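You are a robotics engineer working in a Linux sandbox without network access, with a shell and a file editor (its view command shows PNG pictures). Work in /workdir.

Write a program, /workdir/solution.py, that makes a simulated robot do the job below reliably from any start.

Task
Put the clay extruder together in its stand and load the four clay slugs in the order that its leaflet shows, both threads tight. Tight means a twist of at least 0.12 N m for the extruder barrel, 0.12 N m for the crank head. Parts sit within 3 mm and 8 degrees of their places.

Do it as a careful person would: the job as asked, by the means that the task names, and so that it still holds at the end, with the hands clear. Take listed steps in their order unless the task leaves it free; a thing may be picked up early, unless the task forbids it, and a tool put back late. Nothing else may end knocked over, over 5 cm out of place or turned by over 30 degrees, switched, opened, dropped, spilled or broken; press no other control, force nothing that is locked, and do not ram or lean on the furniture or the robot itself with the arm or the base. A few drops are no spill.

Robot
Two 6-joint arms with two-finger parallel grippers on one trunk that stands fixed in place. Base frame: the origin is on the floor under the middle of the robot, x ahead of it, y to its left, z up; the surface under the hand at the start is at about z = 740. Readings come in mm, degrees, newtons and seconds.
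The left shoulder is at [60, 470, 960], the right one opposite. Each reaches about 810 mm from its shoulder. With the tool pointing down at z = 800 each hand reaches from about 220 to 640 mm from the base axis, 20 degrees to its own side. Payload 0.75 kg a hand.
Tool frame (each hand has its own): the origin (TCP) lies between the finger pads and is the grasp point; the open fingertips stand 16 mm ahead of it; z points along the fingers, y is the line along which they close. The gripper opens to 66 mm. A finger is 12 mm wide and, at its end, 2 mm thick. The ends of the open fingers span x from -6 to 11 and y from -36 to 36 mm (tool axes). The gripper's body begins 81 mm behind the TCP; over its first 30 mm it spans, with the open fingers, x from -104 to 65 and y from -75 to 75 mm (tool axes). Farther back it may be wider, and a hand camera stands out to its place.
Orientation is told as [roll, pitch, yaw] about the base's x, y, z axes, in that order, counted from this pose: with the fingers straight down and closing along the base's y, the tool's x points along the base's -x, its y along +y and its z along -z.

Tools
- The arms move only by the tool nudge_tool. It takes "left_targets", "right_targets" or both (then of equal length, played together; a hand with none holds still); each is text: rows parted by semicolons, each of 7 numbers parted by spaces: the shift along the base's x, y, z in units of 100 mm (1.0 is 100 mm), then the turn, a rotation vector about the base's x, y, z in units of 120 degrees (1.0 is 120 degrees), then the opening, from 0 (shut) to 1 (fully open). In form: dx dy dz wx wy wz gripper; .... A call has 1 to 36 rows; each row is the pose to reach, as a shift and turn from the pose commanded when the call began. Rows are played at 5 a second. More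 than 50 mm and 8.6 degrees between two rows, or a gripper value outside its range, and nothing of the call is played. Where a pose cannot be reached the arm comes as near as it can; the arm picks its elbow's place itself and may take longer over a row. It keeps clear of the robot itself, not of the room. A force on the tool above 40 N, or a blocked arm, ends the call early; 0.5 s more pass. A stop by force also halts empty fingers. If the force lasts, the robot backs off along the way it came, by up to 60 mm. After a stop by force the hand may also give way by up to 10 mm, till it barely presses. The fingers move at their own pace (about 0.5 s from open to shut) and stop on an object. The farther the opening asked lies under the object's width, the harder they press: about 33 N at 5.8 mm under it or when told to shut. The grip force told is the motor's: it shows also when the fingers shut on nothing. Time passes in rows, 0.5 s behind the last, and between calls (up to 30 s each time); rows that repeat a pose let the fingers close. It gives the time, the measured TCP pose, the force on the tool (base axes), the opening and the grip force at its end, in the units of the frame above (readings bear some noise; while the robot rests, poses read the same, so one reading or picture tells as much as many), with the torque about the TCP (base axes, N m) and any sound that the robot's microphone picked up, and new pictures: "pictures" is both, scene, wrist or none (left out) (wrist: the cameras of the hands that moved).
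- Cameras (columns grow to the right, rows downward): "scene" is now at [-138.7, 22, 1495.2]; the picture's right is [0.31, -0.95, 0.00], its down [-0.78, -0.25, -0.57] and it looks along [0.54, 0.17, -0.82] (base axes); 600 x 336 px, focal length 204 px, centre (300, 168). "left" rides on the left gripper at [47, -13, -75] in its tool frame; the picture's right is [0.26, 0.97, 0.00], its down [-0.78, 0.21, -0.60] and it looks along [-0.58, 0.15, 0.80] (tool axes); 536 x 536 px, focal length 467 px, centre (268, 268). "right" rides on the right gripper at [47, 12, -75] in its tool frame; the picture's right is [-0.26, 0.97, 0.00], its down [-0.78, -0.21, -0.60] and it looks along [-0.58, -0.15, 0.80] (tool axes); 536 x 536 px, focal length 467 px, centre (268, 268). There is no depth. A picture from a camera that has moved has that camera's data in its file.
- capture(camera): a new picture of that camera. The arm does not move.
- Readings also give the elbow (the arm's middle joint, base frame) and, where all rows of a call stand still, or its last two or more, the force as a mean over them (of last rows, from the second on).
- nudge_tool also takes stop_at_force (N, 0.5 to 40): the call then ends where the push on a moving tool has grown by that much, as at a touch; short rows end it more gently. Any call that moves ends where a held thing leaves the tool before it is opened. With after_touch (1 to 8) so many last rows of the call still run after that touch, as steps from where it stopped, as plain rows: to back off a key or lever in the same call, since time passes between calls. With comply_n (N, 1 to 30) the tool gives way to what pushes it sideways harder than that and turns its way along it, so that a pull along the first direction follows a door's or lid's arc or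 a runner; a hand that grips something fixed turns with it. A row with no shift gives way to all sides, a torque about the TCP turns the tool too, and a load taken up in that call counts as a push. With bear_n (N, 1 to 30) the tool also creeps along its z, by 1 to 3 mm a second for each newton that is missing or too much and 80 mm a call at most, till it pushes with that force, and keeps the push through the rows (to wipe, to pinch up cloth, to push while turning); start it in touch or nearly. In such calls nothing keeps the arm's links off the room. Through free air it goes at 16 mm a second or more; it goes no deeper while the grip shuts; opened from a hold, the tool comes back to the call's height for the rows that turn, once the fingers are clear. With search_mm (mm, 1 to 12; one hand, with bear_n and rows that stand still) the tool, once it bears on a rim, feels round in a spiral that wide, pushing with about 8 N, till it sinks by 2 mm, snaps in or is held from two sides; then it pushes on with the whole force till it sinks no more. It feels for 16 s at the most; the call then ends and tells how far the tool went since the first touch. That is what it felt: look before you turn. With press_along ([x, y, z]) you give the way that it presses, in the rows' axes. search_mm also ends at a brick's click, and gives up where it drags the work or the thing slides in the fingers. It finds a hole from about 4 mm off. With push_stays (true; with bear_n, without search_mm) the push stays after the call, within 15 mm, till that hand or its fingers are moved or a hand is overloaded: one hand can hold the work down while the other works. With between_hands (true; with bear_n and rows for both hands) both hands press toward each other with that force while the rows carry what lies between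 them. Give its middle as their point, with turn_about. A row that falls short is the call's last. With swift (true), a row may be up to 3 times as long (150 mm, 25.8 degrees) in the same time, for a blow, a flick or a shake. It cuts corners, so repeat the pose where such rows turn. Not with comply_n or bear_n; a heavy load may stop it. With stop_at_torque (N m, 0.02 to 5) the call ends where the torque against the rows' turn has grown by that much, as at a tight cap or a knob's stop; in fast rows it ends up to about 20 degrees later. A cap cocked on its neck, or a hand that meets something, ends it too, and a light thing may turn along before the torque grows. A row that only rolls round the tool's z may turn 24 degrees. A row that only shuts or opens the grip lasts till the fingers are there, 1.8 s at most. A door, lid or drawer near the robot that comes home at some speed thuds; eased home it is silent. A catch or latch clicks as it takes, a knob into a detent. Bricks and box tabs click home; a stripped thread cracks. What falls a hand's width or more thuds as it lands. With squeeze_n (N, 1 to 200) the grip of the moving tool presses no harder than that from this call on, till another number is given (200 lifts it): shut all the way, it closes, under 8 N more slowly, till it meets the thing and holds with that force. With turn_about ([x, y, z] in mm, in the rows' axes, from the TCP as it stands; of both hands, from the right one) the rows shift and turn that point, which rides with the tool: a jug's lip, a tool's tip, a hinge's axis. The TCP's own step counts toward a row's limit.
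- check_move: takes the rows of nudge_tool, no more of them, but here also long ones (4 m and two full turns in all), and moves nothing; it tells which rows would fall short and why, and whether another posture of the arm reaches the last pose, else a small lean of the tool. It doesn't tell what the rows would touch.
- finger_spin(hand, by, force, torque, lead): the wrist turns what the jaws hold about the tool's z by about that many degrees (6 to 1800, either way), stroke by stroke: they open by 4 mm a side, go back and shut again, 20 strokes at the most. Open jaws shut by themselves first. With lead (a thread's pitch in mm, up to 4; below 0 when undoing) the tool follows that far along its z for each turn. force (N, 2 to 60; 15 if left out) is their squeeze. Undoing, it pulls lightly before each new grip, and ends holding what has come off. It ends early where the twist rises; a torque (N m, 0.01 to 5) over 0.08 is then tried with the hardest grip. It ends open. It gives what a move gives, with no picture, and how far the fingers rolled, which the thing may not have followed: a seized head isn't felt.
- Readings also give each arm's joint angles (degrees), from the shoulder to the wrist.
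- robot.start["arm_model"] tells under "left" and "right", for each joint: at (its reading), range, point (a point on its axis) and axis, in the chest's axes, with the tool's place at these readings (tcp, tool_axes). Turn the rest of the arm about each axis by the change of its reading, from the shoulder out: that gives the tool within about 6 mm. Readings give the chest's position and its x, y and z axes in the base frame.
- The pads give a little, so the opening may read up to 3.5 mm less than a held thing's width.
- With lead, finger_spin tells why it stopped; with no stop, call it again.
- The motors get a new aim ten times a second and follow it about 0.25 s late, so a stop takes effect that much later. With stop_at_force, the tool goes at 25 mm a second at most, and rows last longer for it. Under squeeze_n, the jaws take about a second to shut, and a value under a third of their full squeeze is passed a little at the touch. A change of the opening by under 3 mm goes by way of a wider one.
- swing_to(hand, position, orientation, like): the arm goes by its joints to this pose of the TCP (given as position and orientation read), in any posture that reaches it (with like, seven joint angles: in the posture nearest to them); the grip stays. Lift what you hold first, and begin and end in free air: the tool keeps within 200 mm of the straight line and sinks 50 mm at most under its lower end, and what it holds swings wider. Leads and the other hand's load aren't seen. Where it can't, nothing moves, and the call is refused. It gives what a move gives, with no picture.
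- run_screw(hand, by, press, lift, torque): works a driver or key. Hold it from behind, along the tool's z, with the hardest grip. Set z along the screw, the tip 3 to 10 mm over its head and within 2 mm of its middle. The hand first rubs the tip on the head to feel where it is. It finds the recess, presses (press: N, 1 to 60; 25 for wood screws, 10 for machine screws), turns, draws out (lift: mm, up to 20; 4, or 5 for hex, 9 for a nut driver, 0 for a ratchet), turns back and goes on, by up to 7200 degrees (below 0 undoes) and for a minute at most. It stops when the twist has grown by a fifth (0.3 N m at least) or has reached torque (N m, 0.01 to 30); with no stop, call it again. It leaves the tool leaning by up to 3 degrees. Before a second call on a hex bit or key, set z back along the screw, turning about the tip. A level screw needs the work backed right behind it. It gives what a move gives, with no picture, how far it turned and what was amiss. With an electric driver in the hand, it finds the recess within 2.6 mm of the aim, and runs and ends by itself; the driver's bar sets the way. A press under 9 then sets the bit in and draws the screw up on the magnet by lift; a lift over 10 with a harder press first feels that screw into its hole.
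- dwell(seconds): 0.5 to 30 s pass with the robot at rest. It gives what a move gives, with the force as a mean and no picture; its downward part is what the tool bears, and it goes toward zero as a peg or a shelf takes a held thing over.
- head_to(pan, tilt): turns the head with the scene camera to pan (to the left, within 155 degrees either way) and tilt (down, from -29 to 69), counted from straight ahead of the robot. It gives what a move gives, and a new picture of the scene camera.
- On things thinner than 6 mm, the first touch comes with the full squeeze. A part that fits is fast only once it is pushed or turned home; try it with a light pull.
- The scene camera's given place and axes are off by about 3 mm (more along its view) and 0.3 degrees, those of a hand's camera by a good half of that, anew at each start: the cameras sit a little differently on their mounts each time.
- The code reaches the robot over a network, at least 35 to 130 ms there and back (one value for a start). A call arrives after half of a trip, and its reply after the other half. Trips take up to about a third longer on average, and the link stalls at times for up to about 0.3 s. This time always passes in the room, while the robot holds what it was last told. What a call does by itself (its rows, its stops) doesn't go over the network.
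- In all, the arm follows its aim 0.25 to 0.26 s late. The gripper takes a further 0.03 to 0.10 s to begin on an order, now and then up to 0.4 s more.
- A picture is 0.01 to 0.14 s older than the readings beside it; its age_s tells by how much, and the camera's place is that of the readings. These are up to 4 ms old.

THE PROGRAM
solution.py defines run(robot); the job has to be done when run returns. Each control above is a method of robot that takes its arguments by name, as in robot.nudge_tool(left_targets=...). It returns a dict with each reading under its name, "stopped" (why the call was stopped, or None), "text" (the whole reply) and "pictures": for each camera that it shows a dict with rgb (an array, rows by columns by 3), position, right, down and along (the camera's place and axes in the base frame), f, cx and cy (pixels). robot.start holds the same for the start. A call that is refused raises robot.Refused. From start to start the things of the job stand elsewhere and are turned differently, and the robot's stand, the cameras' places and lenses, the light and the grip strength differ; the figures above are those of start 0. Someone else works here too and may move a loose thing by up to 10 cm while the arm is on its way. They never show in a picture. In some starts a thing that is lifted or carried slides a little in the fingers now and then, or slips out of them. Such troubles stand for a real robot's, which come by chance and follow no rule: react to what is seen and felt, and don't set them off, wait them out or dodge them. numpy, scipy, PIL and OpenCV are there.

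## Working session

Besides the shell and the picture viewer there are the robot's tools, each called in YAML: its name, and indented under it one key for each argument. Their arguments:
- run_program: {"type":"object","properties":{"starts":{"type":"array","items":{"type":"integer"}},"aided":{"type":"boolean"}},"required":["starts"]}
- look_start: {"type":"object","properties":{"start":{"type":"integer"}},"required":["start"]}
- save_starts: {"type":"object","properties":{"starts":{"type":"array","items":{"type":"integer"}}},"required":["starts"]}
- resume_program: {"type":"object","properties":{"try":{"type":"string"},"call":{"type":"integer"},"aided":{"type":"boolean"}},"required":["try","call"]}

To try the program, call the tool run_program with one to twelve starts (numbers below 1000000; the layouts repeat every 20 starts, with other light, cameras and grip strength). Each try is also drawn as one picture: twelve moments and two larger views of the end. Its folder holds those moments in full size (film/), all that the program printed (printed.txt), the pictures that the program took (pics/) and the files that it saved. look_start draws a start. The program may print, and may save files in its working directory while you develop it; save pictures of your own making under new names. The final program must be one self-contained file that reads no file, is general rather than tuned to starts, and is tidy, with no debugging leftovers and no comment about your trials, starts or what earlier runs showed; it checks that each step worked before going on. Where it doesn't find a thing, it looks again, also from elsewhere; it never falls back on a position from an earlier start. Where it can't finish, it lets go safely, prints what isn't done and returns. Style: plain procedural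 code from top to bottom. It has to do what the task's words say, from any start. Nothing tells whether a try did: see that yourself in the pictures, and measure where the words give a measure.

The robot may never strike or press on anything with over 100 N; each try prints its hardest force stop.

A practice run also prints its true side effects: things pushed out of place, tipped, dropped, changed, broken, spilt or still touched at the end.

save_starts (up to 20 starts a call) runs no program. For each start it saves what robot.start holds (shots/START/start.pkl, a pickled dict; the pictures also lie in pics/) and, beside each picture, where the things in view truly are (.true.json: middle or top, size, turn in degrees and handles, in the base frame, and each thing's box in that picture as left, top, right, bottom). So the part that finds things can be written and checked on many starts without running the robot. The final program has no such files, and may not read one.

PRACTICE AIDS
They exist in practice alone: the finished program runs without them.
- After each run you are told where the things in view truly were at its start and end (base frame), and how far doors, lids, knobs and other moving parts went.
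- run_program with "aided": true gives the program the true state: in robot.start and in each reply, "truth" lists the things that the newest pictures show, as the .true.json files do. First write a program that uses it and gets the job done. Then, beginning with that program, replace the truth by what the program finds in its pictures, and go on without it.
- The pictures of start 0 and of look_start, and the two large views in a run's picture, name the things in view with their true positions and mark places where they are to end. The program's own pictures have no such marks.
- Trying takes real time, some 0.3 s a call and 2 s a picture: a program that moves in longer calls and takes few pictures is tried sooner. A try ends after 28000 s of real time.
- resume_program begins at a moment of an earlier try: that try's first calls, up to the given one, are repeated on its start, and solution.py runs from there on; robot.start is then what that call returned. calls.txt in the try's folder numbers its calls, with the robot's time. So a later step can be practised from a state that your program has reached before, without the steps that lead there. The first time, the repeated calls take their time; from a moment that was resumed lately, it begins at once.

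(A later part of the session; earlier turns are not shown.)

```bash
cd /workdir && cat dev/src/35_clear.py dev/src/40_see.py dev/src/50_find.py
```

```text
# ---------------------------------------------------------------- keeping clear

# A finger's cross-sections, as (z, x from, x to, y from, y to), with y counted from its pad.
FINGER = np.array([(16, -2, 8, 0, 1.75), (-24, -15.9, 15.9, 3.7, 19.5), (-60, -28.4, 23, 7, 35.5)])
# The boxes that hold the rest of the hand: its rail, its camera, the mount behind and the wrist.
HAND_PARTS = [((-35, -75, -111), (35, 75, -81)), ((35, -28, -150), (65, 28, -68)),
              ((-104, -28, -140), (-50, 28, -83)), ((-40, -40, -200), (40, 40, -120))]
SAG = 10.0


def fingers(opening):
    corners = np.array([(x, y + opening / 2, row[0]) for row in FINGER for x in row[1:3] for y in row[3:]])
    return make_shape([corners, corners * [1, -1, 1]])


def skin(low, high):
    """Points over the faces of a box, close enough together that no part fits between them."""
    points = np.array(list(itertools.product(*(np.linspace(a, b, int((b - a) / 20) + 2) for a, b in zip(low, high)))))
    return points[((points == low) | (points == high)).any(1)]


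def hand_points(opening):
    """Points over the outside of the hand, in the tool's frame."""
    heights = np.arange(16, -70, -12)
    rows = np.transpose([np.interp(-heights, -FINGER[:, 0], column) for column in FINGER.T])
    edges = np.array([(x, y + opening / 2, row[0]) for row in rows for x in np.linspace(*row[1:3], 3) for y in row[3:]])
    return np.vstack([edges, edges * [1, -1, 1]] + [skin(*corners) for corners in HAND_PARTS])


def bulk(points):
    """The faces of an upright prism round these points."""
    normals = np.vstack([loop(1, 0, 12)[:-1], UP, -UP])
    return np.c_[normals, -(points @ normals.T).max(0)]


def obstacles(job, apart_from=None):
    """The faces of all solids that stand about, but for things at one place, and where each solid's faces begin."""
    things = [(solid, *job["stand"]) for solid in assembly(job)["solids"]] + job["clutter"]
    things += [(np.vstack(PARTS[name]["shape"]["solids"]), *pose) for name, pose in job["places"].items()]
    solids = [bulk(points @ R.T + p) for points, R, p in things
              if apart_from is None or np.linalg.norm((p - apart_from)[:2]) > 26]
    solids += placed(LEAFLET, *job["leaflet"])["planes"] + placed(NEIGHBOURS, np.eye(3), job["leaflet"][1])["planes"]
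    return np.vstack(solids), np.cumsum([0] + [len(planes) for planes in solids[:-1]])


def clearance(solids, points):
    """How far these points keep off the solids, at the least."""
    planes, firsts = solids
    return np.maximum.reduceat(points @ planes[:, :3].T + planes[:, 3], firsts, axis=1).min()


def comfort(arm, solids, points, R, p):
    """How well a pose suits: up to 10 with room to spare, under 0 if out of reach or in touch with something."""
    room = min(slack(arm, R, p), 10.0)
    return room if room < 0 else min(room, 0.7 * clearance(solids, points @ R.T + p))


def outward(arm, place):
    """The heading from the arm's shoulder to a place."""
    return heading(place - arm["shoulder"])


def lifted(arm, pose, z=0.0):
    """The pose raised to at least this height, and leaned as far as the arm's reach asks for."""
    R, p = pose[0], np.append(pose[1][:2], max(pose[1][2], z))
    axis = turn(UP * outward(arm, p))[:, 1]
    for angle in range(70):
        leaned = turn(-angle * axis) @ R
        if inverse(arm, leaned, p)[2] > 16:
            break
    return leaned, p


def travel(job, arm, R, p, opening=None):
    """Go to a pose, over whatever stands in the way."""
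    start, goal = tool_pose(arm), (R, p)
    solids, points = obstacles(job), hand_points(FULL_OPENING)
    if arm["load"]:
        load = arm["load"]
        points = np.vstack([points] + [solid[::5] @ load["R"].T + load["p"] for solid in PARTS[load["name"]]["shape"]["solids"]])
    ways = []
    for z in np.arange(min(start[1][2], goal[1][2]), TABLE + 330, 20):
        high_start, high_goal = lifted(arm, start, z), lifted(arm, goal, z)
        across = by_joints(arm, high_start, high_goal, 30.0 if arm["load"] else 40.0)
        sweep = [(points @ S.T + q - UP * SAG, trunk_room(arm, S, q)) for S, q in by_joints(arm, high_start, high_goal, 20.0)]
        room = min(min(clearance(solids, swept), swept[:, 2].min() - TABLE, 5 * off_base) for swept, off_base in sweep)
        ways.append((room, straight(start, high_start, 20.0) + across + straight(high_goal, goal, 20.0)))
        if room > 20:
            break
    arm["trim"] = np.zeros(6)
    move(job, arm, commands(arm, max(ways, key=lambda way: way[0])[1]), opening)


def park(job, arm):
    """Take the hand to its own side, out of the head camera's view and the other arm's way."""
    goal = pointing(0, 0), np.array([330, arm["shoulder"][1], TABLE + 260])
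    if np.linalg.norm(arm["read"][1] - goal[1]) < 60:
        return
    if job["stand"]:
        travel(job, arm, *goal)
    else:
        move(job, arm, commands(arm, by_joints(arm, arm["read"], goal, 40.0)))


# ---------------------------------------------------------------- looking with the hand's camera

ORIGIN = np.eye(3), np.zeros(3)
LOWEST_LOOK = TABLE + 135


def tool_view(job, arm):
    """A new picture of the hand's camera, placed in the tool's frame, with the fingers marked as covered."""
    move(job, arm, [arm["aim"]], pictures="wrist")
    view = make_view(arm["reply"]["pictures"][arm["side"]])
    R, p = arm["read"]
    view["R"], view["p"] = arm["camera"] or (R.T @ view["R"], R.T @ (view["p"] - p))
    if not arm["camera"]:
        find_camera(arm, view)
    cover(view, fingers(max(arm["opening"], 17)), *ORIGIN)
    return view


def find_camera(arm, view):
    """Learn how the camera sits on its mount, from where it sees the open fingertips."""
    view["covered"][int(0.62 * len(view["covered"])):] = 1
    fit = fit_shape(view, fingers(arm["opening"]), *ORIGIN, [1.7] * 3 + [0.17] * 3, 20)
    view["covered"][:] = 0
    if fit["share"] > 0.6:
        arm["camera"] = view["R"], view["p"] = fit["R"].T @ view["R"], fit["R"].T @ (view["p"] - fit["p"])


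def best_fit(view, shape, starts, spread, search):
    fits = [fit_shape(view, shape, R, p, spread, search) for R, p in starts]
    return max(fits, key=lambda fit: fit["share"] * min(fit["count"], 40))


def measure_load(arm, view):
    """Measure how the part sits between the pads now. It may have slid along them, or swung about them."""
    load = arm["load"]
    part = PARTS[load["name"]]
    pivot = load["p"] + load["R"][:, 2] * part["grip"][0]
    down = -tool_pose(arm)[0][2] * [1, 0, 1]
    shape = raised(part["shape"], -part["grip"][0])
    for swings, slides, enough in (((0, -6, 6), (0, -3, 3), 0.65), ((0, -10, 10, -20, 20), (0, 3, 6, 9, 13), 0.45)):
        starts = [(turn([0, swing, 0]) @ load["R"], pivot + slide * down) for swing in swings for slide in slides]
        fit = best_fit(view, shape, starts, [2.5, 0.4, 2.5, 0.7, 3, 0.7], 10)
        if fit["share"] > enough and holds(arm, load["name"]):
            load.update(R=fit["R"], p=fit["p"] - fit["R"][:, 2] * part["grip"][0])
            cover(view, part["shape"], load["R"], load["p"], 4)
            return
    raise Trouble(f"the {load['name']} is not in the fingers as it should be")


def holds(arm, name):
    """Whether the fingers have shut on something as wide as this part."""
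    return arm["asked"] == 0 and -4.5 < arm["opening"] - PARTS[name]["width"] < 6


def look(job, arm):
    """A new picture of the hand's camera, placed in the base frame. A held part is measured anew in it."""
    view = tool_view(job, arm)
    if arm["load"]:
        measure_load(arm, view)
    arm["view"] = view
    R, p = tool_pose(arm)
    return dict(view, R=R @ view["R"], p=R @ view["p"] + p)


def look_at(job, arm, target, distance=270.0, swing=0.0, tilt=0.0):
    """Take a picture of a place from afar, with the hand turned as near to swing and tilt as suits, or give None."""
    solids, points = obstacles(job, target), hand_points(FULL_OPENING)
    camera = np.array([47, -12 * np.sign(arm["shoulder"][1]), -75])
    sight = np.array([-0.49, 0.12 * np.sign(arm["shoulder"][1]), 0.86])
    choices = []
    for turned, tilted in itertools.product(range(-80, 81, 20), range(-16, 33, 8)):
        R = pointing(outward(arm, target) + turned, tilted)
        p = target - R @ (camera + distance * sight)
        p[2] = max(p[2], LOWEST_LOOK)
        line = np.linspace(target, p + R @ camera, 30)[2:]
        hidden = clearance(solids, line + UP * 6) < 6
        choices.append((min(comfort(arm, solids, points, R, p - UP * SAG), 8) - 6 * hidden
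                        - abs(turned - swing) / 40 - abs(tilted - tilt) / 12, R, p))
    score, R, p = max(choices, key=lambda choice: choice[0])
    if score < -6:
        return None
    travel(job, arm, R, p, FULL_OPENING)
    return look(job, arm)


def look_down(job, arm, target):
    """Take a picture from straight above a place."""
    solids, points = obstacles(job), hand_points(FULL_OPENING)
    choices = []
    for turned, tilted in itertools.product(range(-160, 161, 20), (-16, -24, -32)):
        R = pointing(outward(arm, target) + turned, tilted)
        p = target + UP * 140 - R @ arm["camera"][1]
        choices.append((comfort(arm, solids, points, R, p - UP * SAG) - abs(turned) / 100, R, p))
    _, R, p = max(choices, key=lambda choice: choice[0])
    travel(job, arm, R, p, FULL_OPENING)
    return look(job, arm)


def calibrate(job):
    """Learn how far each joint lies from its reading, and where the stand is, from several views of the stand."""
    state = np.zeros(18)
    cov = np.diag(np.square([1.5, 1.5, 1.5, 3, 3, 3] * 2 + [15, 15, 0.7, 0.1, 0.1, 6]))
    R_given, p_given = job["stand"]
    shape = raised(STAND, -30)
    for first, arm in zip((0, 6), job["arms"]):
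        good = 0
        for distance, swing, tilt in ((310, 0, 0), (230, 60, 0), (230, -60, 0), (260, 0, 24), (220, 0, -8),
                                      (300, 40, 8), (300, -40, 8)):
            R, p = job["stand"][0], job["stand"][1] + UP * 30
            view = look_at(job, arm, p, distance, swing, tilt)
            if not view:
                continue
            jacobian = forward(arm, inverse(arm, *arm["read"]))[2]
            model = np.c_[np.zeros((6, 12)), np.eye(6)]
            model[:, first:first + 6] = -jacobian
            model[:3, first:first + 6] -= np.radians(np.cross(jacobian[3:].T, p - arm["read"][1])).T
            doubt = model @ cov @ model.T + np.diag(np.square([1, 1, 1, 0.3, 0.3, 0.3]))
            errors = np.random.default_rng(0).multivariate_normal(np.zeros(6), doubt, 10 if good else 40)
            fit = best_fit(view, shape, [(turn(error[3:]) @ R, p + error[:3]) for error in errors],
                           2 * np.sqrt(np.diag(doubt)) + 1, 20 if good else 45)
            if fit["share"] < 0.5 or not arm["camera"]:
                continue
            gain = cov @ model.T @ np.linalg.inv(doubt + 2 * fit["cov"])
            state += gain @ np.r_[fit["p"] - p, turn_of(fit["R"] @ R.T)]
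            cov -= gain @ model @ cov
            job["arms"][0]["offsets"], job["arms"][1]["offsets"] = state[:6].copy(), state[6:12].copy()
            job["stand"] = turn(state[15:]) @ R_given, p_given + state[12:15]
            good += 1
            if good == 5:
                break
        park(job, arm)
        if good < 3:
            raise Trouble(f"the {arm['side']} hand's camera doesn't make out the stand")


# ---------------------------------------------------------------- finding the parts

def scene_view(job, pan=0.0, tilt=56.0):
    """A picture of the head's camera, with both arms out of its way."""
    for arm in job["arms"]:
        park(job, arm)
    return make_view(job["robot"].head_to(pan=pan, tilt=tilt)["pictures"]["scene"])


def survey(job):
    """Find the stand and the leaflet, and read the slugs' order."""
    for pan, tilt in ((0, 56), (0, 45), (15, 50), (-15, 50), (8, 38), (-8, 62)):
        view = scene_view(job, pan, tilt)
        stand = find_stand(view)
        leaflet = stand and find_leaflet(view, stand[1])
        order = leaflet and read_order(view, leaflet)
        if order:
            job.update(stand=stand, leaflet=leaflet, order=order, area=work_area(stand, leaflet))
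            job["clutter"] = clutter(job, view)
            return
    raise Trouble("the stand and its leaflet were not made out")


def fit_part(view, name, R, p, doubt, search, any_turn=False):
    """Fit an upright part near this pose. Its place is least sure along the line of sight."""
    part = PARTS[name]
    turns = range(0, part["period"], 15) if any_turn and part["period"] else [0]
    away = turn(UP * heading(p - view["p"]))[:, 0]
    shifts = (0, -1, 1, -2, 2) if len(turns) == 1 else (0, -1, 1)
    starts = [(turn(UP * angle) @ R, p + shift * doubt * away) for angle in turns for shift in shifts]
    return best_fit(view, part["shape"], starts, [doubt, doubt, 2.5, 0.5, 0.5, 8 if part["period"] else 0], search)


def recognise(job, view, name):
    """The pose of a part in a picture of a hand's camera, or None."""
    fits = []
    for score, place in spot(job, view, name)[:3]:
        fit = fit_part(view, name, np.eye(3), place + UP * (15 if name == "die" else 0), 9, 16, any_turn=True)
        if fit["share"] > 0.6 and fit["count"] > 20:
            fits.append((fit["share"] + score / 2, fit["R"], fit["p"]))
    return max(fits, key=lambda fit: fit[0])[1:] if fits else None


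def nearer_arm(job, place):
    return min(job["arms"], key=lambda arm: np.linalg.norm((place - arm["shoulder"])[:2]))


def take_turn(job, arm):
    """Have the other arm make room for this one."""
    park(job, job["arms"][arm is job["arms"][0]])
    job["working"] = arm
    return arm


def spotted(job, view, name):
    """The places at which the head's camera shows something like this part, apart from the other big ones."""
    view = dict(view, covered=view["covered"].copy())
    cover(view, assembly(job), *job["stand"], 0)
    for other, pose in job["places"].items():
        if other != name and other in TALL_PARTS:
            cover(view, PARTS[other]["shape"], *pose, 1)
    return [place for _, place in spot(job, view, name)[:3]]


def locate(job, view, name):
    """Find a part with a hand's camera: where the head spots it, where it was last seen, then all over the table."""
    likely = spotted(job, view, name)
    last_seen = [job["places"].pop(name)[1]] if name in job["places"] else []
    everywhere = [job["stand"][1] + [x, y, 0] for y in (0, 150, -150, 300, -300) for x in (110, -20, -150)]
    for place in likely[:1] + last_seen + likely[1:] + everywhere:
        for _ in range(2):
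            arm = take_turn(job, nearer_arm(job, place))
            view = look_at(job, arm, place + UP * PARTS[name]["height"] / 2)
            pose = view and recognise(job, view, name)
            if not pose:
                break
            if np.linalg.norm(pose[1] - place) < 45:
                job["places"][name] = pose
                return
            place = pose[1]
    raise Trouble(f"the {name} was not found")


def look_for(job, name):
    """Find a part, and the tall ones too if they are no longer where they were: they stand in the hands' way."""
    view = scene_view(job)
    job["clutter"] = clutter(job, view)
    for other in TALL_PARTS:
        known = job["places"].get(other)
        stayed = known and any(np.linalg.norm((place - known[1])[:2]) < 25 for place in spotted(job, view, other))
        if other != name and other not in job["put_in"] and not stayed:
            locate(job, view, other)
    locate(job, view, name)
```

```bash
cd /workdir && cat dev/src/60_handle.py dev/src/65_check.py dev/src/70_screw.py dev/src/80_run.py
```

```text
# ---------------------------------------------------------------- picking up and putting in

SOCKET_TOP = 50.75
SHIFTS = np.vstack([np.zeros(3), 3 * np.eye(3), -3 * np.eye(3)])


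def assembly(job):
    """The stand with those parts in it that show from outside."""
    return joined([STAND] + [placed(PARTS[name]["shape"], *pose) for name, pose in job["seats"].items()])


def mouth(job):
    """The uppermost part in the stand, with its origin in the mouth that takes the next one, and that mouth's height."""
    if not job["seats"]:
        return raised(STAND, -SOCKET_TOP), SOCKET_TOP
    name, (_, seat) = list(job["seats"].items())[-1]
    return raised(PARTS[name]["shape"], -PARTS[name]["height"]), seat[2] + PARTS[name]["height"]


def grip_pose(grip, p, yaw, tilt):
    """The tool's pose for gripping an upright part that stands at p."""
    R = pointing(yaw, tilt)
    return R, p + UP * grip[0] - R @ [grip[1], 0, grip[2]]


def best_yaw(arm, grip, solids, points, R, p, tilt, period):
    """The yaw at which the hand best holds a part at this pose, and how well that suits."""
    middle = outward(arm, p)
    first = middle + wrapped(heading(R[:, 1]) - middle, period) if period else middle
    yaws = [yaw for yaw in first + np.arange(-12, 13) * (period or 10) if abs(yaw - middle) <= 120]
    return max((comfort(arm, solids, points, *grip_pose(grip, p, yaw, tilt)) - abs(yaw - middle) / 90, yaw) for yaw in yaws)


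def plan(job, name):
    """Choose the arm, the hand's tilt, and its yaws for picking a part up and for putting it in."""
    part = PARTS[name]
    R, p = job["places"][name]
    entry = job["stand"][1] + UP * (mouth(job)[1] + 15)
    round_part, round_stand = obstacles(job, p), obstacles(job, entry)
    points = hand_points(part["width"] + 18)
    coming_in = np.vstack([points, points - [0, 0, 25]])
    best = dict(score=-np.inf)
    for tilt, arm in itertools.product(sorted(range(-16, 57, 4), key=abs), job["arms"]):
        if best["score"] > 10 - abs(tilt) / 8:
            break
        picking, pick_yaw = best_yaw(arm, part["grip"], round_part, coming_in, R, p, tilt, part["period"])
        putting, put_yaw = best_yaw(arm, part["grip"], round_stand, points, job["stand"][0], entry, tilt,
                                    60 if name == "nozzle" else 0)
        comfort = min(picking, putting)
        if comfort - abs(tilt) / 8 > best["score"]:
            best = dict(score=comfort - abs(tilt) / 8, comfort=comfort, arm=arm, tilt=tilt, pick_yaw=pick_yaw, put_yaw=put_yaw)
    return best


def set_fingers(job, arm, opening, **options):
    move(job, arm, [arm["aim"]] * 2, opening, **options)


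def rise(job, arm, height):
    """Lift the tool straight up."""
    pose = tool_pose(arm)
    glide(job, arm, *lifted(arm, pose, pose[1][2] + height))


def over(arm, name, grip, R, p):
    """The pose from which the open fingers come down round a part, to the pose R, p."""
    return lifted(arm, (R, p - R[:, 2] * (PARTS[name]["height"] - grip[0] - grip[2] + 32)))


def close_in(job, arm, name, R, p, level=1.3):
    """Bring the open fingers down round a part, to within `level` of this pose's height, and shut them."""
    part = PARTS[name]
    arm["asked"] = min(part["width"] + 18, FULL_OPENING)
    steer(job, arm, *lifted(arm, (R, p - R[:, 2] * 8)), 2.5, 4)
    steer(job, arm, R, p, 1.1, level)
    set_fingers(job, arm, 0, squeeze_n=part["squeeze"])
    if not holds(arm, name):
        raise Trouble(f"the fingers did not close on the {name}")


def pick(job, arm, name, yaw, tilt):
    """Grip a part and lift it."""
    part = PARTS[name]
    R_part, p_part = job["places"][name]
    travel(job, arm, *over(arm, name, part["grip"], *grip_pose(part["grip"], p_part, yaw, tilt)), FULL_OPENING)
    fit = fit_part(look(job, arm), name, R_part, p_part, 4, 25)
    if fit["share"] < 0.5 or np.linalg.norm(fit["p"] - p_part) > 15:
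        raise Trouble(f"the {name} is no longer where it was")
    job["places"][name] = fit["R"], fit["p"]
    close_in(job, arm, name, *grip_pose(part["grip"], fit["p"], yaw + heading((fit["R"] @ R_part.T)[:, 0]), tilt))
    R, p = tool_pose(arm)
    arm["load"] = dict(name=name, R=R.T @ fit["R"], p=R.T @ (fit["p"] - p) * [1, 0, 1], origin=(turn(UP * yaw), fit["p"]))
    del job["places"][name]
    rise(job, arm, 25)
    look(job, arm)


def holding_pose(arm, R, p):
    """The tool's pose that holds its load at p, upright in the frame R, with the pads closing along that frame's y."""
    load = arm["load"]
    up = load["R"][:, 2]
    sideways = np.array([0, 1, 0]) - up * up[1]
    sideways /= np.linalg.norm(sideways)
    R_tool = R @ np.array([np.cross(sideways, up), sideways, up])
    return R_tool, p - R_tool @ load["p"]


def measure_mouth(job, view):
    """The pose of the stand's uppermost mouth as this picture shows it."""
    top, height = mouth(job)
    R, p = job["stand"][0], job["stand"][1] + UP * height
    whole = best_fit(view, raised(assembly(job), -height), [(R, p + shift) for shift in SHIFTS], [3, 3, 3, 1, 1, 1.5], 16)
    fit = fit_shape(view, top, whole["R"], whole["p"], [1, 1, 0.5, 0, 0, 1.5])
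    if fit["share"] < 0.45 or fit["count"] < 20:
        raise Trouble("the extruder doesn't show as it should")
    return fit["R"], fit["p"]


def hover(job, arm, yaw):
    """Bring the load over the mouth, as little to one side as lets the camera see it, and measure both."""
    entry = job["stand"][1] + UP * mouth(job)[1]
    rim = entry + loop(15, 0)
    choices = []
    for x, y in itertools.product(range(-30, 31, 5), repeat=2):
        R, p = holding_pose(arm, turn(UP * yaw), entry + turn(UP * yaw) @ [x, y, 16])
        seen = visible(arm["view"], project(arm["view"], (rim - p) @ R)).mean()
        choices.append((min(seen, 0.85) - np.hypot(x, y) / 70 + min(slack(arm, R, p) - 3, 0) / 10, R, p))
    _, R, p = max(choices, key=lambda choice: choice[0])
    travel(job, arm, *lifted(arm, (R, p)))
    return measure_mouth(job, look(job, arm))


def let_go(job, arm, height):
    """Stop pressing, open the fingers and draw the hand up by this height."""
    arm["load"] = None
    glide(job, arm, *tool_pose(arm))
    set_fingers(job, arm, FULL_OPENING)
    rise(job, arm, height)


def above_grip(name, grip="grip"):
    """How far the open hand has to rise to come clear of a part."""
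    return PARTS[name]["height"] - PARTS[name][grip][0] + 25


def fingertip_room(arm):
    """How far the load's foot sticks out under the lowest corner of the fingertips."""
    load = arm["load"]
    return min((np.array([x, 0, 16]) - load["p"]) @ load["R"][:, 2] for x in (-3, 9))


def line_up(job, arm, name, yaw):
    """Hold the load just over the mouth, turned to fit. Gives its frame and the mouth's place."""
    R_mouth, entry = hover(job, arm, yaw)
    R = R_mouth @ turn(UP * (yaw - heading(R_mouth[:, 0])))
    if name == "nozzle":
        held = R_mouth.T @ holding_pose(arm, R, entry)[0] @ arm["load"]["R"]
        R = R @ turn(-UP * wrapped(heading(held[:, 0]), 60))
    steer(job, arm, *holding_pose(arm, R, entry + R[:, 2] * 11), 2, 3)
    look(job, arm)
    steer(job, arm, *holding_pose(arm, R, entry + R[:, 2] * max(3.5, 1.5 - fingertip_room(arm))), 0.6, 1.5)
    return R, entry


def put_in(job, arm, name, yaw):
    """Set the load into the mouth and let go of it. A loose part slides down from just over the rim."""
    part = PARTS[name]
    for _ in range(3):
        R, entry = line_up(job, arm, name, yaw)
        if "rest" not in part:
            break
        depth, hardest, enough = (min(7.5, fingertip_room(arm) - 1), 2.0, 4.0) if name == "nozzle" else (6.0, 1.0, 2.0)
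        if press_down(job, arm, *holding_pose(arm, R, entry - R[:, 2] * depth), hardest) < max(depth - enough, 1.5):
            turned = heading((job["stand"][0].T @ tool_pose(arm)[0] @ arm["load"]["R"])[:, 0])
            job["seats"][name] = turn(UP * turned * (name == "crank")), UP * part["rest"]
            break
        rise(job, arm, 20)
    else:
        raise Trouble(f"the {name} did not go in")
    job["put_in"].append(name)
    let_go(job, arm, above_grip(name))


def put_back(job, arm):
    """Set the load down where it was picked up."""
    name, (R, p) = arm["load"]["name"], arm["load"]["origin"]
    rise(job, arm, 25)
    travel(job, arm, *lifted(arm, holding_pose(arm, R, p + UP * 15)))
    press_down(job, arm, *holding_pose(arm, R, p - UP * 3), 0.0)
    let_go(job, arm, above_grip(name))


# ---------------------------------------------------------------- checking what was put in

FINGERTIPS = (0, 3, 16)


def take_back(job, name):
    """Note that a part is not in the stand after all."""
    job["seats"].pop(name, None)
    job["put_in"].remove(name)


def measure_seat(job, arm, name):
    """The pose of the uppermost part in a picture from the side, and how far it is over its seat and out of true."""
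    part, (R, p) = PARTS[name], job["seats"][name]
    R_stand, p_stand = job["stand"]
    below = placed(assembly(dict(seats={key: pose for key, pose in job["seats"].items() if key != name})), R.T, -R.T @ p)
    planes = below["planes"] + part["shape"]["planes"]
    turns = range(0, part["period"], 15) if part["period"] else [0]
    for swing in (0, 50, -50):
        view = look_at(job, arm, p_stand + p + UP * min(part["height"] / 2, 15), 210, swing, 16)
        if not view:
            continue
        base = best_fit(view, dict(below, planes=planes), [(R_stand @ R, p_stand + p + shift) for shift in SHIFTS],
                        [3, 3, 3, 1, 1, 1.5], 16)
        starts = [(base["R"] @ turn(UP * angle), base["p"] + UP * z) for z in (0, 3, 6, 9) for angle in turns]
        fit = best_fit(view, dict(part["shape"], planes=planes), starts, [0.2, 0.2, 2, 2, 2, 8 if part["period"] else 0], 0)
        if min(base["share"], fit["share"]) > 0.6:
            return (fit["R"], fit["p"]), (fit["p"] - base["p"])[2] + p[2] - part["seat"], lean(base["R"].T @ fit["R"])
    take_back(job, name)
    raise Trouble(f"the {name} doesn't show in the stand")


def check_nozzle(job, arm):
    """See that the nozzle is down in its socket; if it is perched on it, it is to be picked up from there."""
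    pose, height, angle = measure_seat(job, arm, "nozzle")
    if height > 2.5 or angle > 5:
        take_back(job, "nozzle")
        job["places"]["nozzle"] = pose
        raise Trouble("the nozzle is not down in its socket")


def ring_share(view, ring):
    """How much of a ring shows as an edge."""
    pixels = project(view, ring)
    normals = pixels - pixels.mean(0)
    offsets, clear = edge_profiles(view, pixels, normals / np.linalg.norm(normals, axis=1)[:, None], 3)
    return (clear * (np.abs(offsets) < 0.7)).max(1).mean()


def poke(job, arm):
    """Push what has stuck in the mouth down with the shut fingertips."""
    entry = job["stand"][1] + UP * mouth(job)[1]
    solids, points = obstacles(job, entry), hand_points(FULL_OPENING)
    choices = [(*best_yaw(arm, FINGERTIPS, solids, points, job["stand"][0], entry + UP * 25, tilt, 0), tilt)
               for tilt in range(0, 45, 4)]
    _, yaw, tilt = max(choices, key=lambda choice: choice[0] - choice[2] / 8)
    travel(job, arm, *lifted(arm, grip_pose(FINGERTIPS, entry + UP * 35, yaw, tilt)))
    entry = measure_mouth(job, look(job, arm))[1]
    set_fingers(job, arm, 0, squeeze_n=10)
    steer(job, arm, *grip_pose(FINGERTIPS, entry + UP * 20, yaw, tilt), 1.0, 3)
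    press_down(job, arm, *grip_pose(FINGERTIPS, entry - UP * 3, yaw, tilt), 4.0)
    rise(job, arm, 35)
    set_fingers(job, arm, FULL_OPENING)


def check_inside(job, arm, name):
    """See from above that a loose part lies square down in the bore, and help it down where it has stuck."""
    radius = PARTS[name]["width"] / 2
    for _ in range(4):
        view = look_down(job, arm, job["stand"][1] + UP * mouth(job)[1])
        R, entry = measure_mouth(job, view)
        if max(ring_share(view, loop(radius, -depth) @ R.T + entry) for depth in range(6, 90, 2)) > 0.27:
            break
        poke(job, arm)
    else:
        raise Trouble(f"the {name} is stuck in the mouth")
    floor, plate = (np.median(sample(view["smooth"], project(view, ring)[None])[0], axis=0)
                    for ring in (entry + loop(0.7 * radius, -10), job["stand"][1] + loop(45, 14)))
    blueness = tints_of(floor, plate)[1]
    if name == "die" and blueness > 0.4 or name == "piston" and blueness > -0.3:
        take_back(job, name)
        raise Trouble(f"the {name} doesn't show in the bore")


# ---------------------------------------------------------------- screwing

PITCH = 1.5
# Twists as they are felt, in N m. The joints' friction alone may feel like 0.16, and the pads slip at about 0.4.
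RISING, FIRM, HARD = 0.11, 0.23, 0.31
BAR_PLAY = 22.0  # how far the crank's bar may be turned from the middle of the gap between the fingers


def plan_strokes(job, name):
    """Choose the arm and the least tilt that allow good strokes round the stand's axis, and their range of yaws."""
    foot = job["stand"][1] + job["seats"][name][1]
    plans = []
    for arm, tilt in itertools.product(job["arms"], range(0, 37, 4)):
        middle = outward(arm, foot)
        sweep = next((angle for angle in range(0, 155, 2) for side in (-1, 1)
                      if slack(arm, *grip_pose(PARTS[name]["twist"], foot, middle + side * angle, tilt)) < 0), 155) - 2
        enough = 95 - BAR_PLAY if name == "crank" else 60
        plans.append((min(sweep, enough) - tilt / 20 + sweep / 1000, arm, tilt, (middle - sweep, middle + sweep)))
    return max(plans, key=lambda plan: plan[0])[1:]


def first_yaw(name, R, yaws):
    """The yaw at which the next stroke begins, with the part turned as R."""
    if name != "crank":
        return yaws[1]
    bar = yaws[1] + BAR_PLAY - (yaws[1] + BAR_PLAY - heading(R[:, 1])) % 180
    return min(yaws[1], bar if bar > yaws[0] + 60 else bar + BAR_PLAY)


def twist_felt(arm):
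    """The twist that resists a clockwise turn, from the torque about the tool's axis and the lag of the hand's roll."""
    axis = arm["read"][0][:, 2]
    told = -np.dot(arm["reply"][arm["side"] + "_torque"], axis)
    lag = inverse(arm, *arm["aim"])[5] - inverse(arm, *arm["read"])[5] - 0.3
    return (told + STIFFNESS[5] * lag) / 2 / -axis[2]


def stroke(job, arm, name, angle, gently):
    """Turn the gripped part clockwise by this angle, in steps and bearing down on it. Tells if it got tight."""
    R, p = tool_pose(arm)
    axis = p + R @ [PARTS[name]["twist"][1], 0, PARTS[name]["twist"][2]]
    way = [(turn(-UP * turned) @ R, axis + turn(-UP * turned) @ (p - axis) - UP * PITCH * turned / 360)
           for turned in np.arange(0, angle + 1, 4)]
    rows, felt = commands(arm, way, 3.0)[:-2], [0.0]
    while rows:
        count = 1 if felt[-1] > RISING or gently and len(felt) < 8 else 3
        move(job, arm, rows[:count])
        del rows[:count]
        if twist_felt(arm) > RISING:
            move(job, arm, [arm["aim"]] * 3)
        felt.append(twist_felt(arm))
        if felt[-1] > HARD or min(felt[-3:]) > FIRM:
            return True
    return False


def screw(job, name):
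    """Screw a part home, stroke by stroke, till it is tight, stays so in a fresh grip, and is down on its seat."""
    part = PARTS[name]
    arm, tilt, yaws = plan_strokes(job, name)
    take_turn(job, arm)
    R_stand, p_stand = job["stand"]
    R, foot = R_stand @ job["seats"][name][0], p_stand + job["seats"][name][1]
    tight = False
    for _ in range(30):
        travel(job, arm, *over(arm, name, part["twist"], *grip_pose(part["twist"], foot, first_yaw(name, R, yaws), tilt)),
               FULL_OPENING)
        fit = fit_part(look(job, arm), name, R, foot, 3, 16, any_turn=True)
        if fit["share"] < 0.5:
            R, foot = measure_seat(job, arm, name)[0]
            continue
        R, foot = fit["R"], fit["p"]
        yaw = first_yaw(name, R, yaws)
        close_in(job, arm, name, *grip_pose(part["twist"], foot, yaw, tilt), 3.0)
        was_tight, tight = tight, stroke(job, arm, name, yaw - yaws[0], tight)
        turned = wrapped(yaw + 90 - heading(tool_pose(arm)[0][:, 1]) - 160) + 160
        R = turn(-UP * turned) @ R
        job["seats"][name] = R_stand.T @ R, UP * part["seat" if tight else "rest"]
        let_go(job, arm, above_grip(name, "twist"))
        if was_tight and tight and turned < 25:
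            if measure_seat(job, arm, name)[1] > 2.5:
                raise Trouble(f"the {name} is hard to turn before it is down")
            return
    raise Trouble(f"the {name} does not get tight")


# ---------------------------------------------------------------- the job

def recover(job):
    """Put back what a hand still holds, and bring the hands up into free air."""
    for arm in job["arms"]:
        with contextlib.suppress(Trouble):
            if arm["load"] and holds(arm, arm["load"]["name"]):
                put_back(job, arm)
        with contextlib.suppress(Trouble):
            if arm["asked"] < FULL_OPENING or arm["read"][1][2] < LOWEST_LOOK:
                let_go(job, arm, 70)


def fetch(job, name):
    """Find a part, pick it up and put it into the stand."""
    if name not in job["places"] or np.linalg.norm((job["places"][name][1] - job["stand"][1])[:2]) > 20:
        look_for(job, name)
    choice = plan(job, name)
    arm = take_turn(job, choice["arm"])
    pick(job, arm, name, choice["pick_yaw"], choice["tilt"])
    put_in(job, arm, name, choice["put_yaw"])


def add_part(job, name):
    """Do the leaflet's step for one part and check it; try again where something goes wrong."""
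    for _ in range(6):
        try:
            if name not in job["put_in"]:
                fetch(job, name)
            if name == "nozzle":
                check_nozzle(job, job["working"])
            elif "twist" in PARTS[name]:
                screw(job, name)
            else:
                check_inside(job, job["working"], name)
            return
        except Trouble as trouble:
            print(f"{name}: {trouble}")
            recover(job)
    raise Trouble(f"the {name} could not be put in its place")


def run(robot):
    job = dict(robot=robot, arms=[new_arm(robot.start, side) for side in ("left", "right")], working=None,
               stand=None, clutter=[], places={}, put_in=[], seats={})
    to_do = ["nozzle", "die", "barrel", "slugs", "piston", "crank"]
    try:
        for arm in job["arms"]:
            take_over(job, arm)
        survey(job)
        calibrate(job)
        to_do[3:4] = job["order"]
        while to_do:
            add_part(job, to_do[0])
            del to_do[0]
        print("The extruder is put together and loaded, and both threads are tight.")
    except (Trouble, robot.Refused) as trouble:
        print(f"Stopped, because {trouble}. Not done: {', '.join(to_do)}.")
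        recover(job)
    for arm in job["arms"]:
        with contextlib.suppress(Trouble):
            park(job, arm)
```

```bash
cd /workdir && cat dev/dbg.py dev/e1.py dev/build.py dev/ed.py dev/lg.sh dev/ov.py dev/zoom2.py; ls runs; ls runs/021_start100 | head -30
```

```text
import pickle,os,time,sys
np.set_printoptions(precision=1,suppress=True,linewidth=220)
class Wrap:
    def __init__(s,robot): s.r=robot;s.start=robot.start;s.Refused=robot.Refused;s.n=0;s.t=0;s.last=robot.start
    def __getattr__(s,name):
        f=getattr(s.r,name)
        def g(**k):
            s.n+=1;r=f(**k);s.t=r.get('clock',s.t);s.last=r
            if r.get('stopped'): log('STOP',name,r['stopped'])
            known=('clock','left_','right_','chest','head pan','stops so','left joints','right joints')
            extra=[l for l in r['text'].splitlines() if l.strip() and not l.startswith(known)]
            if extra: log('TEXT',name,' | '.join(extra)[:400])
            return r
        return g
W=None;NV=[0]
LOG=[None]
def log(*a):
    LOG[0]=LOG[0] or open('log.txt','w');print('%4d %6.1f'%(W.n,W.t),*a,flush=True,file=LOG[0])
def fitstr(f): return 'share %.2f n %d p %s r %s sd %s'%(f['share'],f['count'],f['p'],turn_of(f['R']),np.sqrt(np.diag(f['cov'])))
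_make_view=make_view
def make_view(pic):
    v=_make_view(pic);v['rgb']=np.asarray(pic['rgb']);return v
def overlay(v,shape,R,p,tag):
    P,uv,n,o=edge_points(v,shape,R,p);im=np.ascontiguousarray(v['rgb'][::-1,::-1,::-1]);uv=535-uv;size=400
    im=(255*(im/255.)**.75).astype(np.uint8)
    c,hf=((uv.min(0)+uv.max(0))/2,np.ptp(uv,axis=0).max()/2+25) if len(uv) else (np.array([268,268]),268)
    s=size/(2*hf);M=np.array([[s,0,-(c[0]-hf)*s],[0,s,-(c[1]-hf)*s]]);o=cv2.warpAffine(im,M,(size,size),flags=cv2.INTER_CUBIC)
    for u in uv: cv2.circle(o,tuple(int(x) for x in M@np.r_[u,1]*8),8,(0,0,255),-1,cv2.LINE_AA,3)
    NV[0]+=1;cv2.putText(o,'%d %s'%(W.n,tag),(3,14),0,.5,(0,255,255));os.makedirs('ov',exist_ok=True);cv2.imwrite('ov/%04d_%03d_%s.png'%(W.n,NV[0],tag.split()[0]),o)
def keep(v,**k):
    os.makedirs('views',exist_ok=True)
    pickle.dump(dict({a:b for a,b in v.items() if a!='smooth'},**k),open('views/%04d_%03d.pkl'%(W.n,NV[0]),'wb'))
_best_fit=best_fit
def best_fit(view,shape,starts,spread,search):
    f=_best_fit(view,shape,starts,spread,search);who=sys._getframe(1).f_code.co_name
    log('  fit',who,fitstr(f),'from',starts[0][1]);overlay(view,shape,f['R'],f['p'],who+' %.2f'%f['share']);keep(view,who=who,fit=f,start=starts[0],shape=shape)
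    return f
_steer=steer;_move=move;TR=[None]
def move(job,arm,poses,*a,**k):
    _move(job,arm,poses,*a,**k)
    if TR[0]: TR[0]()
def steer(job,arm,R,p,*a,**k):
    out=[]
    def note():
        Rn,pn=tool_pose(arm);m=p-pn;out.append('%.1f,%.1f,%.1f/%.1f'%(*m,np.linalg.norm(turn_of(R@Rn.T))))
    note();TR[0]=note
    try: return _steer(job,arm,R,p,*a,**k)
    finally: TR[0]=None;log('  steer',*a,' '.join(out),'| lead',arm['trim'])
_travel=travel
def travel(job,arm,R,p,*a,**k):
    t=W.t;_travel(job,arm,R,p,*a,**k);log('  travel',arm['side'],'%.0fs'%(W.t-t),'miss',p-tool_pose(arm)[1])
def state(arm,tag):
    r=arm['reply'];s=arm['side'];R,p=tool_pose(arm)
    log(' ',tag,'tcp',p,'yaw %.1f'%(heading(R[:,1])-90),'F',np.array(r[s+'_force']),'T',r[s+'_torque'][2],'op',arm['opening'])
_stroke=stroke
def stroke(job,arm,name,angle,*a,**k):
    state(arm,'grip');out=[];p0=tool_pose(arm)[1];y0=heading(tool_pose(arm)[0][:,1]);tw=PARTS[name]['twist'];dev=[]
    def ax(): R,p=tool_pose(arm);return p+R@[tw[1],0,tw[2]]
    a0=ax()
    def note(): out.append('%.0f'%(100*twist_felt(arm)));dev.append(ax()-a0)
    TR[0]=note
    try: r=_stroke(job,arm,name,angle,*a,**k)
    finally:
        TR[0]=None;log('  twists',' '.join(out))
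    log('  stroke %.0f turned %.0f'%(angle,(y0-heading(tool_pose(arm)[0][:,1]))%360),'dev',np.min(dev,0),np.max(dev,0),'op',arm['opening']);return r
def brief(x):
    if isinstance(x,dict): return x['side'] if 'side' in x else '' if 'robot' in x or 'smooth' in x else '{'+' '.join('%s=%s'%(k,brief(v)) for k,v in x.items())+'}'
    if isinstance(x,np.ndarray): return 'R'+str(turn_of(x)) if x.shape==(3,3) else str(x)
    if isinstance(x,(tuple,list)): return '('+' '.join(brief(v) for v in x[:6])+')'
    if isinstance(x,float): return '%.2f'%x
    return str(x)
def traced(name,before=False):
    f=globals()[name]
    def g(*a,**k):
        if before: log(name,*[brief(x) for x in a])
        try: r=f(*a,**k)
        except Trouble as e: log(name,'TROUBLE',e);raise
        if not before: log(' ',name,*([] if before else [brief(x) for x in a]),'->',brief(r))
        return r
    globals()[name]=g
_press_down=press_down
def press_down(job,arm,R,p,*a,**k):
    global glide
    g=glide;out=[]
    def glide(job,arm,*b,**kk):
        g(job,arm,*b,**kk)
        if len(b)>3: out.append('%g:%.1f,%.1f,%.1f'%(b[3],*(tool_pose(arm)[1]-p)))
    try: return _press_down(job,arm,R,p,*a,**k)
    finally: glide=g;log('  down',' '.join(out))
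_ring_share=ring_share;RINGS=[]
def ring_share(v,ring):
    r=_ring_share(v,ring);RINGS.append(r)
    if len(RINGS)==42: log('  rings %.2f'%max(RINGS),''.join('%d'%min(9,10*x) for x in RINGS));RINGS.clear()
    return r
_rise=rise
def rise(job,arm,h):
    p=tool_pose(arm)[1];_rise(job,arm,h);log('  rise',h,tool_pose(arm)[1]-p)
for _n in('plan','measure_mouth','recognise','fingertip_room','plan_strokes','measure_seat'): traced(_n)
for _n in('locate','pick','put_in','look_at','screw','poke','put_back','recover','check_inside'): traced(_n,True)
_set_fingers=set_fingers
def set_fingers(job,arm,opening,**k):
    _set_fingers(job,arm,opening,**k);log('  fingers',opening,'->',arm['opening'],arm['reply'][arm['side']+'_grasp_force'])
def checkpoint(job,tag):
    os.makedirs('ck',exist_ok=True);pickle.dump({k:v for k,v in job.items() if k!='robot'},open('ck/%04d_%s.pkl'%(W.n,tag),'wb'));log('CHECKPOINT',tag)
def restore(path):
    job=pickle.load(open(path,'rb'));job['robot']=W;W.n=int(os.path.basename(path)[:4]);return job
def snap(job,arm,tag):
    v=tool_view(job,arm);os.makedirs('ov',exist_ok=True);im=np.ascontiguousarray(v['rgb'][::-1,::-1,::-1]);NV[0]+=1
    cv2.putText(im,'%d %s'%(W.n,tag),(3,14),0,.5,(0,255,255));cv2.imwrite('ov/%04d_%03d_snap.png'%(W.n,NV[0]),im)
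    R,p=tool_pose(arm);keep(dict(v,R=R@v['R'],p=R@v['p']+p),who=tag,stand=job['stand'])

def guarded(body):
    def run(robot):
        global W;W=Wrap(robot)
        try: body(W)
        except Exception as e:
            import traceback;log(traceback.format_exc());print('EXC',repr(e))
    return run

CALLS=[]
_play=play
def play(job,arm,poses,*a,**k):
    before=arm['aim'];r=_play(job,arm,poses,*a,**k);rp=arm['reply'];sd=arm['side']
    CALLS.append(dict(n=W.n,t=W.t,side=sd,rows=len(poses),qc=inverse(arm,*poses[-1]),qr=inverse(arm,*arm['read']),qj=np.delete(rp[sd+'_joint angles'],2),aim=poses[-1],read=arm['read'],true=tool_pose(arm),
        F=rp[sd+'_force'],T=rp[sd+'_torque'],op=arm['opening'],stopped=r,tag=TAG[0],load=arm['load'] and dict(arm['load'])))
    with open('calls.pkl','ab') as f: pickle.dump(CALLS[-1],f)
    return r
TAG=['']

_print=print
def print(*a,**k):
    _print(*a,**k)
    if 'file' not in k: log('PRINT',*a)
_add_part=add_part
def add_part(job,name):
    checkpoint(job,name);_add_part(job,name)
_screw=screw
def screw(job,name):
    checkpoint(job,name+'_in');_screw(job,name)
_calibrate=calibrate
def calibrate(job):
    log('stand',brief(job['stand']),job['order']);_calibrate(job);log('stand',brief(job['stand']),[a['offsets'] for a in job['arms']])
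run=guarded(run)
import sys,glob
src=''.join(open(f).read() for f in sorted(glob.glob('/workdir/dev/src/*.py')))
for extra in sys.argv[1:]: src+='\n\n'+open(extra).read()
open('/workdir/solution.py','w').write(src)
compile(src,'solution.py','exec');print(len(src.splitlines()),'lines')
def sub(path, old, new, count=1):
    path='/workdir/dev/src/'+path if '/' not in path else path
    s=open(path).read()
    assert old in s, (path, old[:60])
    open(path,'w').write(s.replace(old,new,count))
def cut(path, start, end, new):
    path='/workdir/dev/src/'+path if '/' not in path else path
    s=open(path).read();a=s.index(start);b=s.index(end,a) if end else len(s)
    open(path,'w').write(s[:a]+new+s[b:])
#!/bin/bash
# lg.sh run from to : compact log
awk -v a=${2:-0} -v b=${3:-99999} '$1+0>=a && $1+0<=b' /workdir/runs/$1*/log.txt | grep -v 'look_at\|fit calibrate\|fit fit_part\|^  File\|^    [a-zA-Z~^]\|recognise\|^ *[~^]*$' | sed -e 's/ sd \[[^]]*\]//; s/ from \[[^]]*\]//; s/| lead.*//; s/  */ /g; s/\[ /[/g; s/ \]/]/g' | cut -c1-${W:-250}
import sys,glob,cv2,numpy as np
# ov.py run cols size pattern...   (pattern: glob on file name, or a-b call range)
run,cols,size=sys.argv[1],int(sys.argv[2]),int(sys.argv[3]);fs=[]
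for r in run.split(','):
  al=sorted(glob.glob('/workdir/runs/%s*/ov/*.png'%r))
  for a in sys.argv[4:] or ['*']:
    if a[0].isdigit() and '-' in a:
        lo,hi=map(int,a.split('-'));fs+=[f for f in al if lo<=int(f.split('/')[-1][:4])<=hi]
    elif a.isdigit(): fs+=[f for f in al if int(f.split('/')[-1][:4])==int(a)]
    else: fs+=[f for f in al if a=='*' or a in f.split('/')[-1]]
T=[cv2.resize(cv2.imread(f),(size,size),interpolation=cv2.INTER_AREA) for f in fs];print(len(T))
while len(T)%cols:T.append(T[0]*0)
cv2.imwrite('/workdir/view/tmp.png',np.vstack([np.hstack(T[k:k+cols]) for k in range(0,len(T),cols)]))
# zoom2 cols z half size run:call ... : crops round the stand's axis from saved fit views
import sys,glob,pickle,cv2,numpy as np
for f in sorted(glob.glob('dev/src/*.py'))[:3]: exec(open(f).read())
cols=int(sys.argv[1]);half=float(sys.argv[2]);S=int(sys.argv[3]);T=[]
for a in sys.argv[4:]:
  r,ns=a.split(':')
  for n in ns.split(','):
    f=sorted(glob.glob('runs/%s*/views/%04d_*.pkl'%(r,int(n))))[-1];v=pickle.load(open(f,'rb'))
    P=v['fit']['p'];c=project(v,P);h=half*v['f']/np.linalg.norm(P-v['p']);s=-S/(2*h)
    im=(255*(v['rgb'][...,::-1]/255.)**.6).astype(np.uint8)
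    o=cv2.warpAffine(im,np.array([[s,0,S/2-c[0]*s],[0,s,S/2-c[1]*s]]),(S,S),flags=cv2.INTER_CUBIC);cv2.putText(o,r[4:]+' '+n,(3,14),0,.45,(0,255,255));T.append(o)
while len(T)%cols:T.append(T[0]*0)
cv2.imwrite('view/tmp.png',np.vstack([np.hstack(T[k:k+cols]) for k in range(0,len(T),cols)]))
002_start1
003_start0
004_start0
005_start11
006_start0
007_start12
007_start16
007_start18
007_start2
007_start3
007_start7
008_start0
008_start11
009_start11
010_start11
010_start2
011_start1
011_start4
011_start5
012_start0
012_start11
012_start2
013_start0
014_start0
015_start11
016_start3
016_start4
017_start11
017_start3
017_start4
018_start0
018_start11
018_start2
018_start3
019_start0
019_start11
019_start2
019_start3
020_start11
021_start100
021_start105
021_start111
021_start116
calls.pkl
calls.txt
ck
film
film.png
log.txt
ov
pics
printed.txt
solution.py
views
```

View /workdir/start0/pics/000_scene.png

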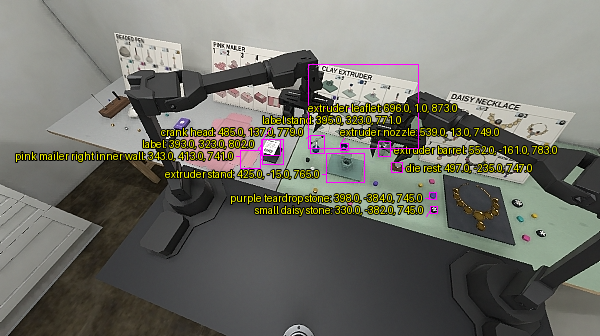

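```bash
cd /workdir && for r in 021_start100 021_start116 021_start111 021_start105; do echo == $r; grep -A1 -h 'twists' runs/$r/log.txt | grep -v '^--' | paste - - | sed 's/  */ /g' | awk '{m=0; for(i=4;i<=NF;i++){ if($i=="stroke") break; if ($i+0>m && $(i+2)!="stroke" && $(i+1)!="stroke") m=$i+0}; if (m>14) print}' | cut -c1-260 | head -7; done; cat runs/021_start100/printed.txt | head -20
```

```text
== 021_start100
 258 544.7 twists 5 7 6 4 6 4 2 2 2 7 11 19 18 22 19 27 27 26 26 52 45	 258 544.7 stroke 306 turned 154 dev [-0.3 -1.7 -1.8] [ 1.5 0.1 -0.4] op 27.0
 275 571.2 twists -1 -0 3 10 35 23 58 53	 275 571.2 stroke 306 turned 18 dev [-0.1 -0.6 -0.8] [ 0.7 0.1 -0. ] op 26.6
 657 1358.0 twists 9 1 1 4 7 4 5 1 2 10 20 17 25 23 24 24 33 27 32 31	 657 1358.0 stroke 182 turned 143 dev [-1.2 -1.2 -0.6] [-0.1 0.4 1.7] op 32.9
 669 1384.9 twists -4 40 36	 669 1384.9 stroke 221 turned 3 dev [-0.4 -0.4 -0.7] [-0.4 -0.3 -0.7] op 33.1
== 021_start116
 262 550.0 twists 7 5 2 6 6 5 4 2 5 6 2 19 13 21 16 23 19 24 22 31 29 27 26 16 13 18 17 16 9 9 43 40	 262 550.0 stroke 306 turned 194 dev [-0.4 -1.3 -6.2] [1.6 1.1 0.3] op 27.6
 276 575.9 twists -4 9 28 26 48 44	 276 575.9 stroke 306 turned 10 dev [-1.2 -0.5 -0.9] [-0.9 0.1 -0.5] op 26.8
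 664 1364.6 twists 10 7 5 3 9 5 5 2 9 13 10 23 21 24 22 33 29 44 39	 664 1364.6 stroke 180 turned 138 dev [-1.2 -1.4 -1.8] [ 0.4 1.1 -0.1] op 32.7
 683 1400.5 twists -4 -1 21 19 49 42	 683 1400.5 stroke 238 turned 10 dev [ 0.1 0.1 -0.9] [ 0.9 0.9 -0.1] op 32.2
== 021_start111
 251 556.2 twists 7 3 5 8 -5 -0 8 10 4 8 3 12 7 20 15 24 21 26 24 48 45	 251 556.2 stroke 306 turned 162 dev [-1.2 -0.8 -2.6] [ 0.6 2. -0.6] op 26.8
 275 591.6 twists -0 16 12 24 24 9 1 11 19 14 45 42	 275 591.6 stroke 306 turned 26 dev [-0.9 0.3 -2.5] [-0.1 1.3 -0.2] op 26.9
 298 620.5 twists 2 28 25 18 16 5 -0 8 23 22 36 29 57 54	 298 620.5 stroke 306 turned 30 dev [ 0. 0.7 -2.6] [1.6 1.2 0.2] op 26.9
 320 649.2 twists -1 24 17 22 17 14 10 11 10 5 16 10 58 59	 320 649.2 stroke 306 turned 34 dev [ 0.2 0.4 -2.8] [ 0.6 0.9 -0.1] op 27.6
 343 678.9 twists 1 25 24 15 13 13 5 1 16 9 20 15 39 35	 343 678.9 stroke 306 turned 26 dev [ 0. 0. -2.8] [ 0.5 0.5 -0.2] op 26.8
 367 709.8 twists 6 21 18 20 17 11 9 -4 15 12 21 18 40 35	 367 709.8 stroke 306 turned 27 dev [ 0.1 0.7 -3. ] [ 1.2 1.1 -0.7] op 26.9
 391 741.1 twists -1 18 15 19 19 8 1 15 12 12 12 38 37	 391 741.1 stroke 306 turned 27 dev [ 0.2 0.2 -2.9] [ 1.5 0.8 -0.2] op 26.8
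== 021_start105
 248 522.7 twists 3 3 1 5 0 4 5 7 5 3 8 11 25 18 24 22 24 20 49 46	 248 522.7 stroke 306 turned 162 dev [-1.2 -0.2 -1.7] [ 0.1 1.6 -0.4] op 26.7
 269 552.7 twists -4 20 15 4 9 -3 11 9 34 26 57 51	 269 552.7 stroke 306 turned 26 dev [ 0.4 0.1 -2.6] [ 1.2 1.5 -0.7] op 26.8
 290 577.7 twists -4 20 13 12 7 -0 0 11 4 25 22 57 53	 290 577.7 stroke 306 turned 26 dev [ 0.4 0.1 -1.7] [ 2.5 2.8 -0.6] op 26.9
 310 602.2 twists -5 19 13 16 13 6 2 10 25 21 45 38	 310 602.2 stroke 306 turned 26 dev [ 0.3 -0.2 -2.9] [ 1.4 1.4 -1. ] op 26.9
 331 627.3 twists -4 24 13 11 10 -2 13 9 32 27 56 52	 331 627.3 stroke 306 turned 26 dev [-0. -0. -2.2] [ 0.8 1.7 -0.3] op 27.1
 351 651.3 twists -3 22 14 8 8 6 15 7 31 24 39 36	 351 651.3 stroke 306 turned 27 dev [ 0. -0.1 -2.2] [ 1. 1. -0.2] op 27.1
 372 677.1 twists -6 19 11 8 7 -5 12 3 29 20 48 43	 372 677.1 stroke 306 turned 26 dev [ 0. -0. -2.5] [ 1.3 1.6 -0.6] op 26.9
The extruder is put together and loaded, and both threads are tight.
```

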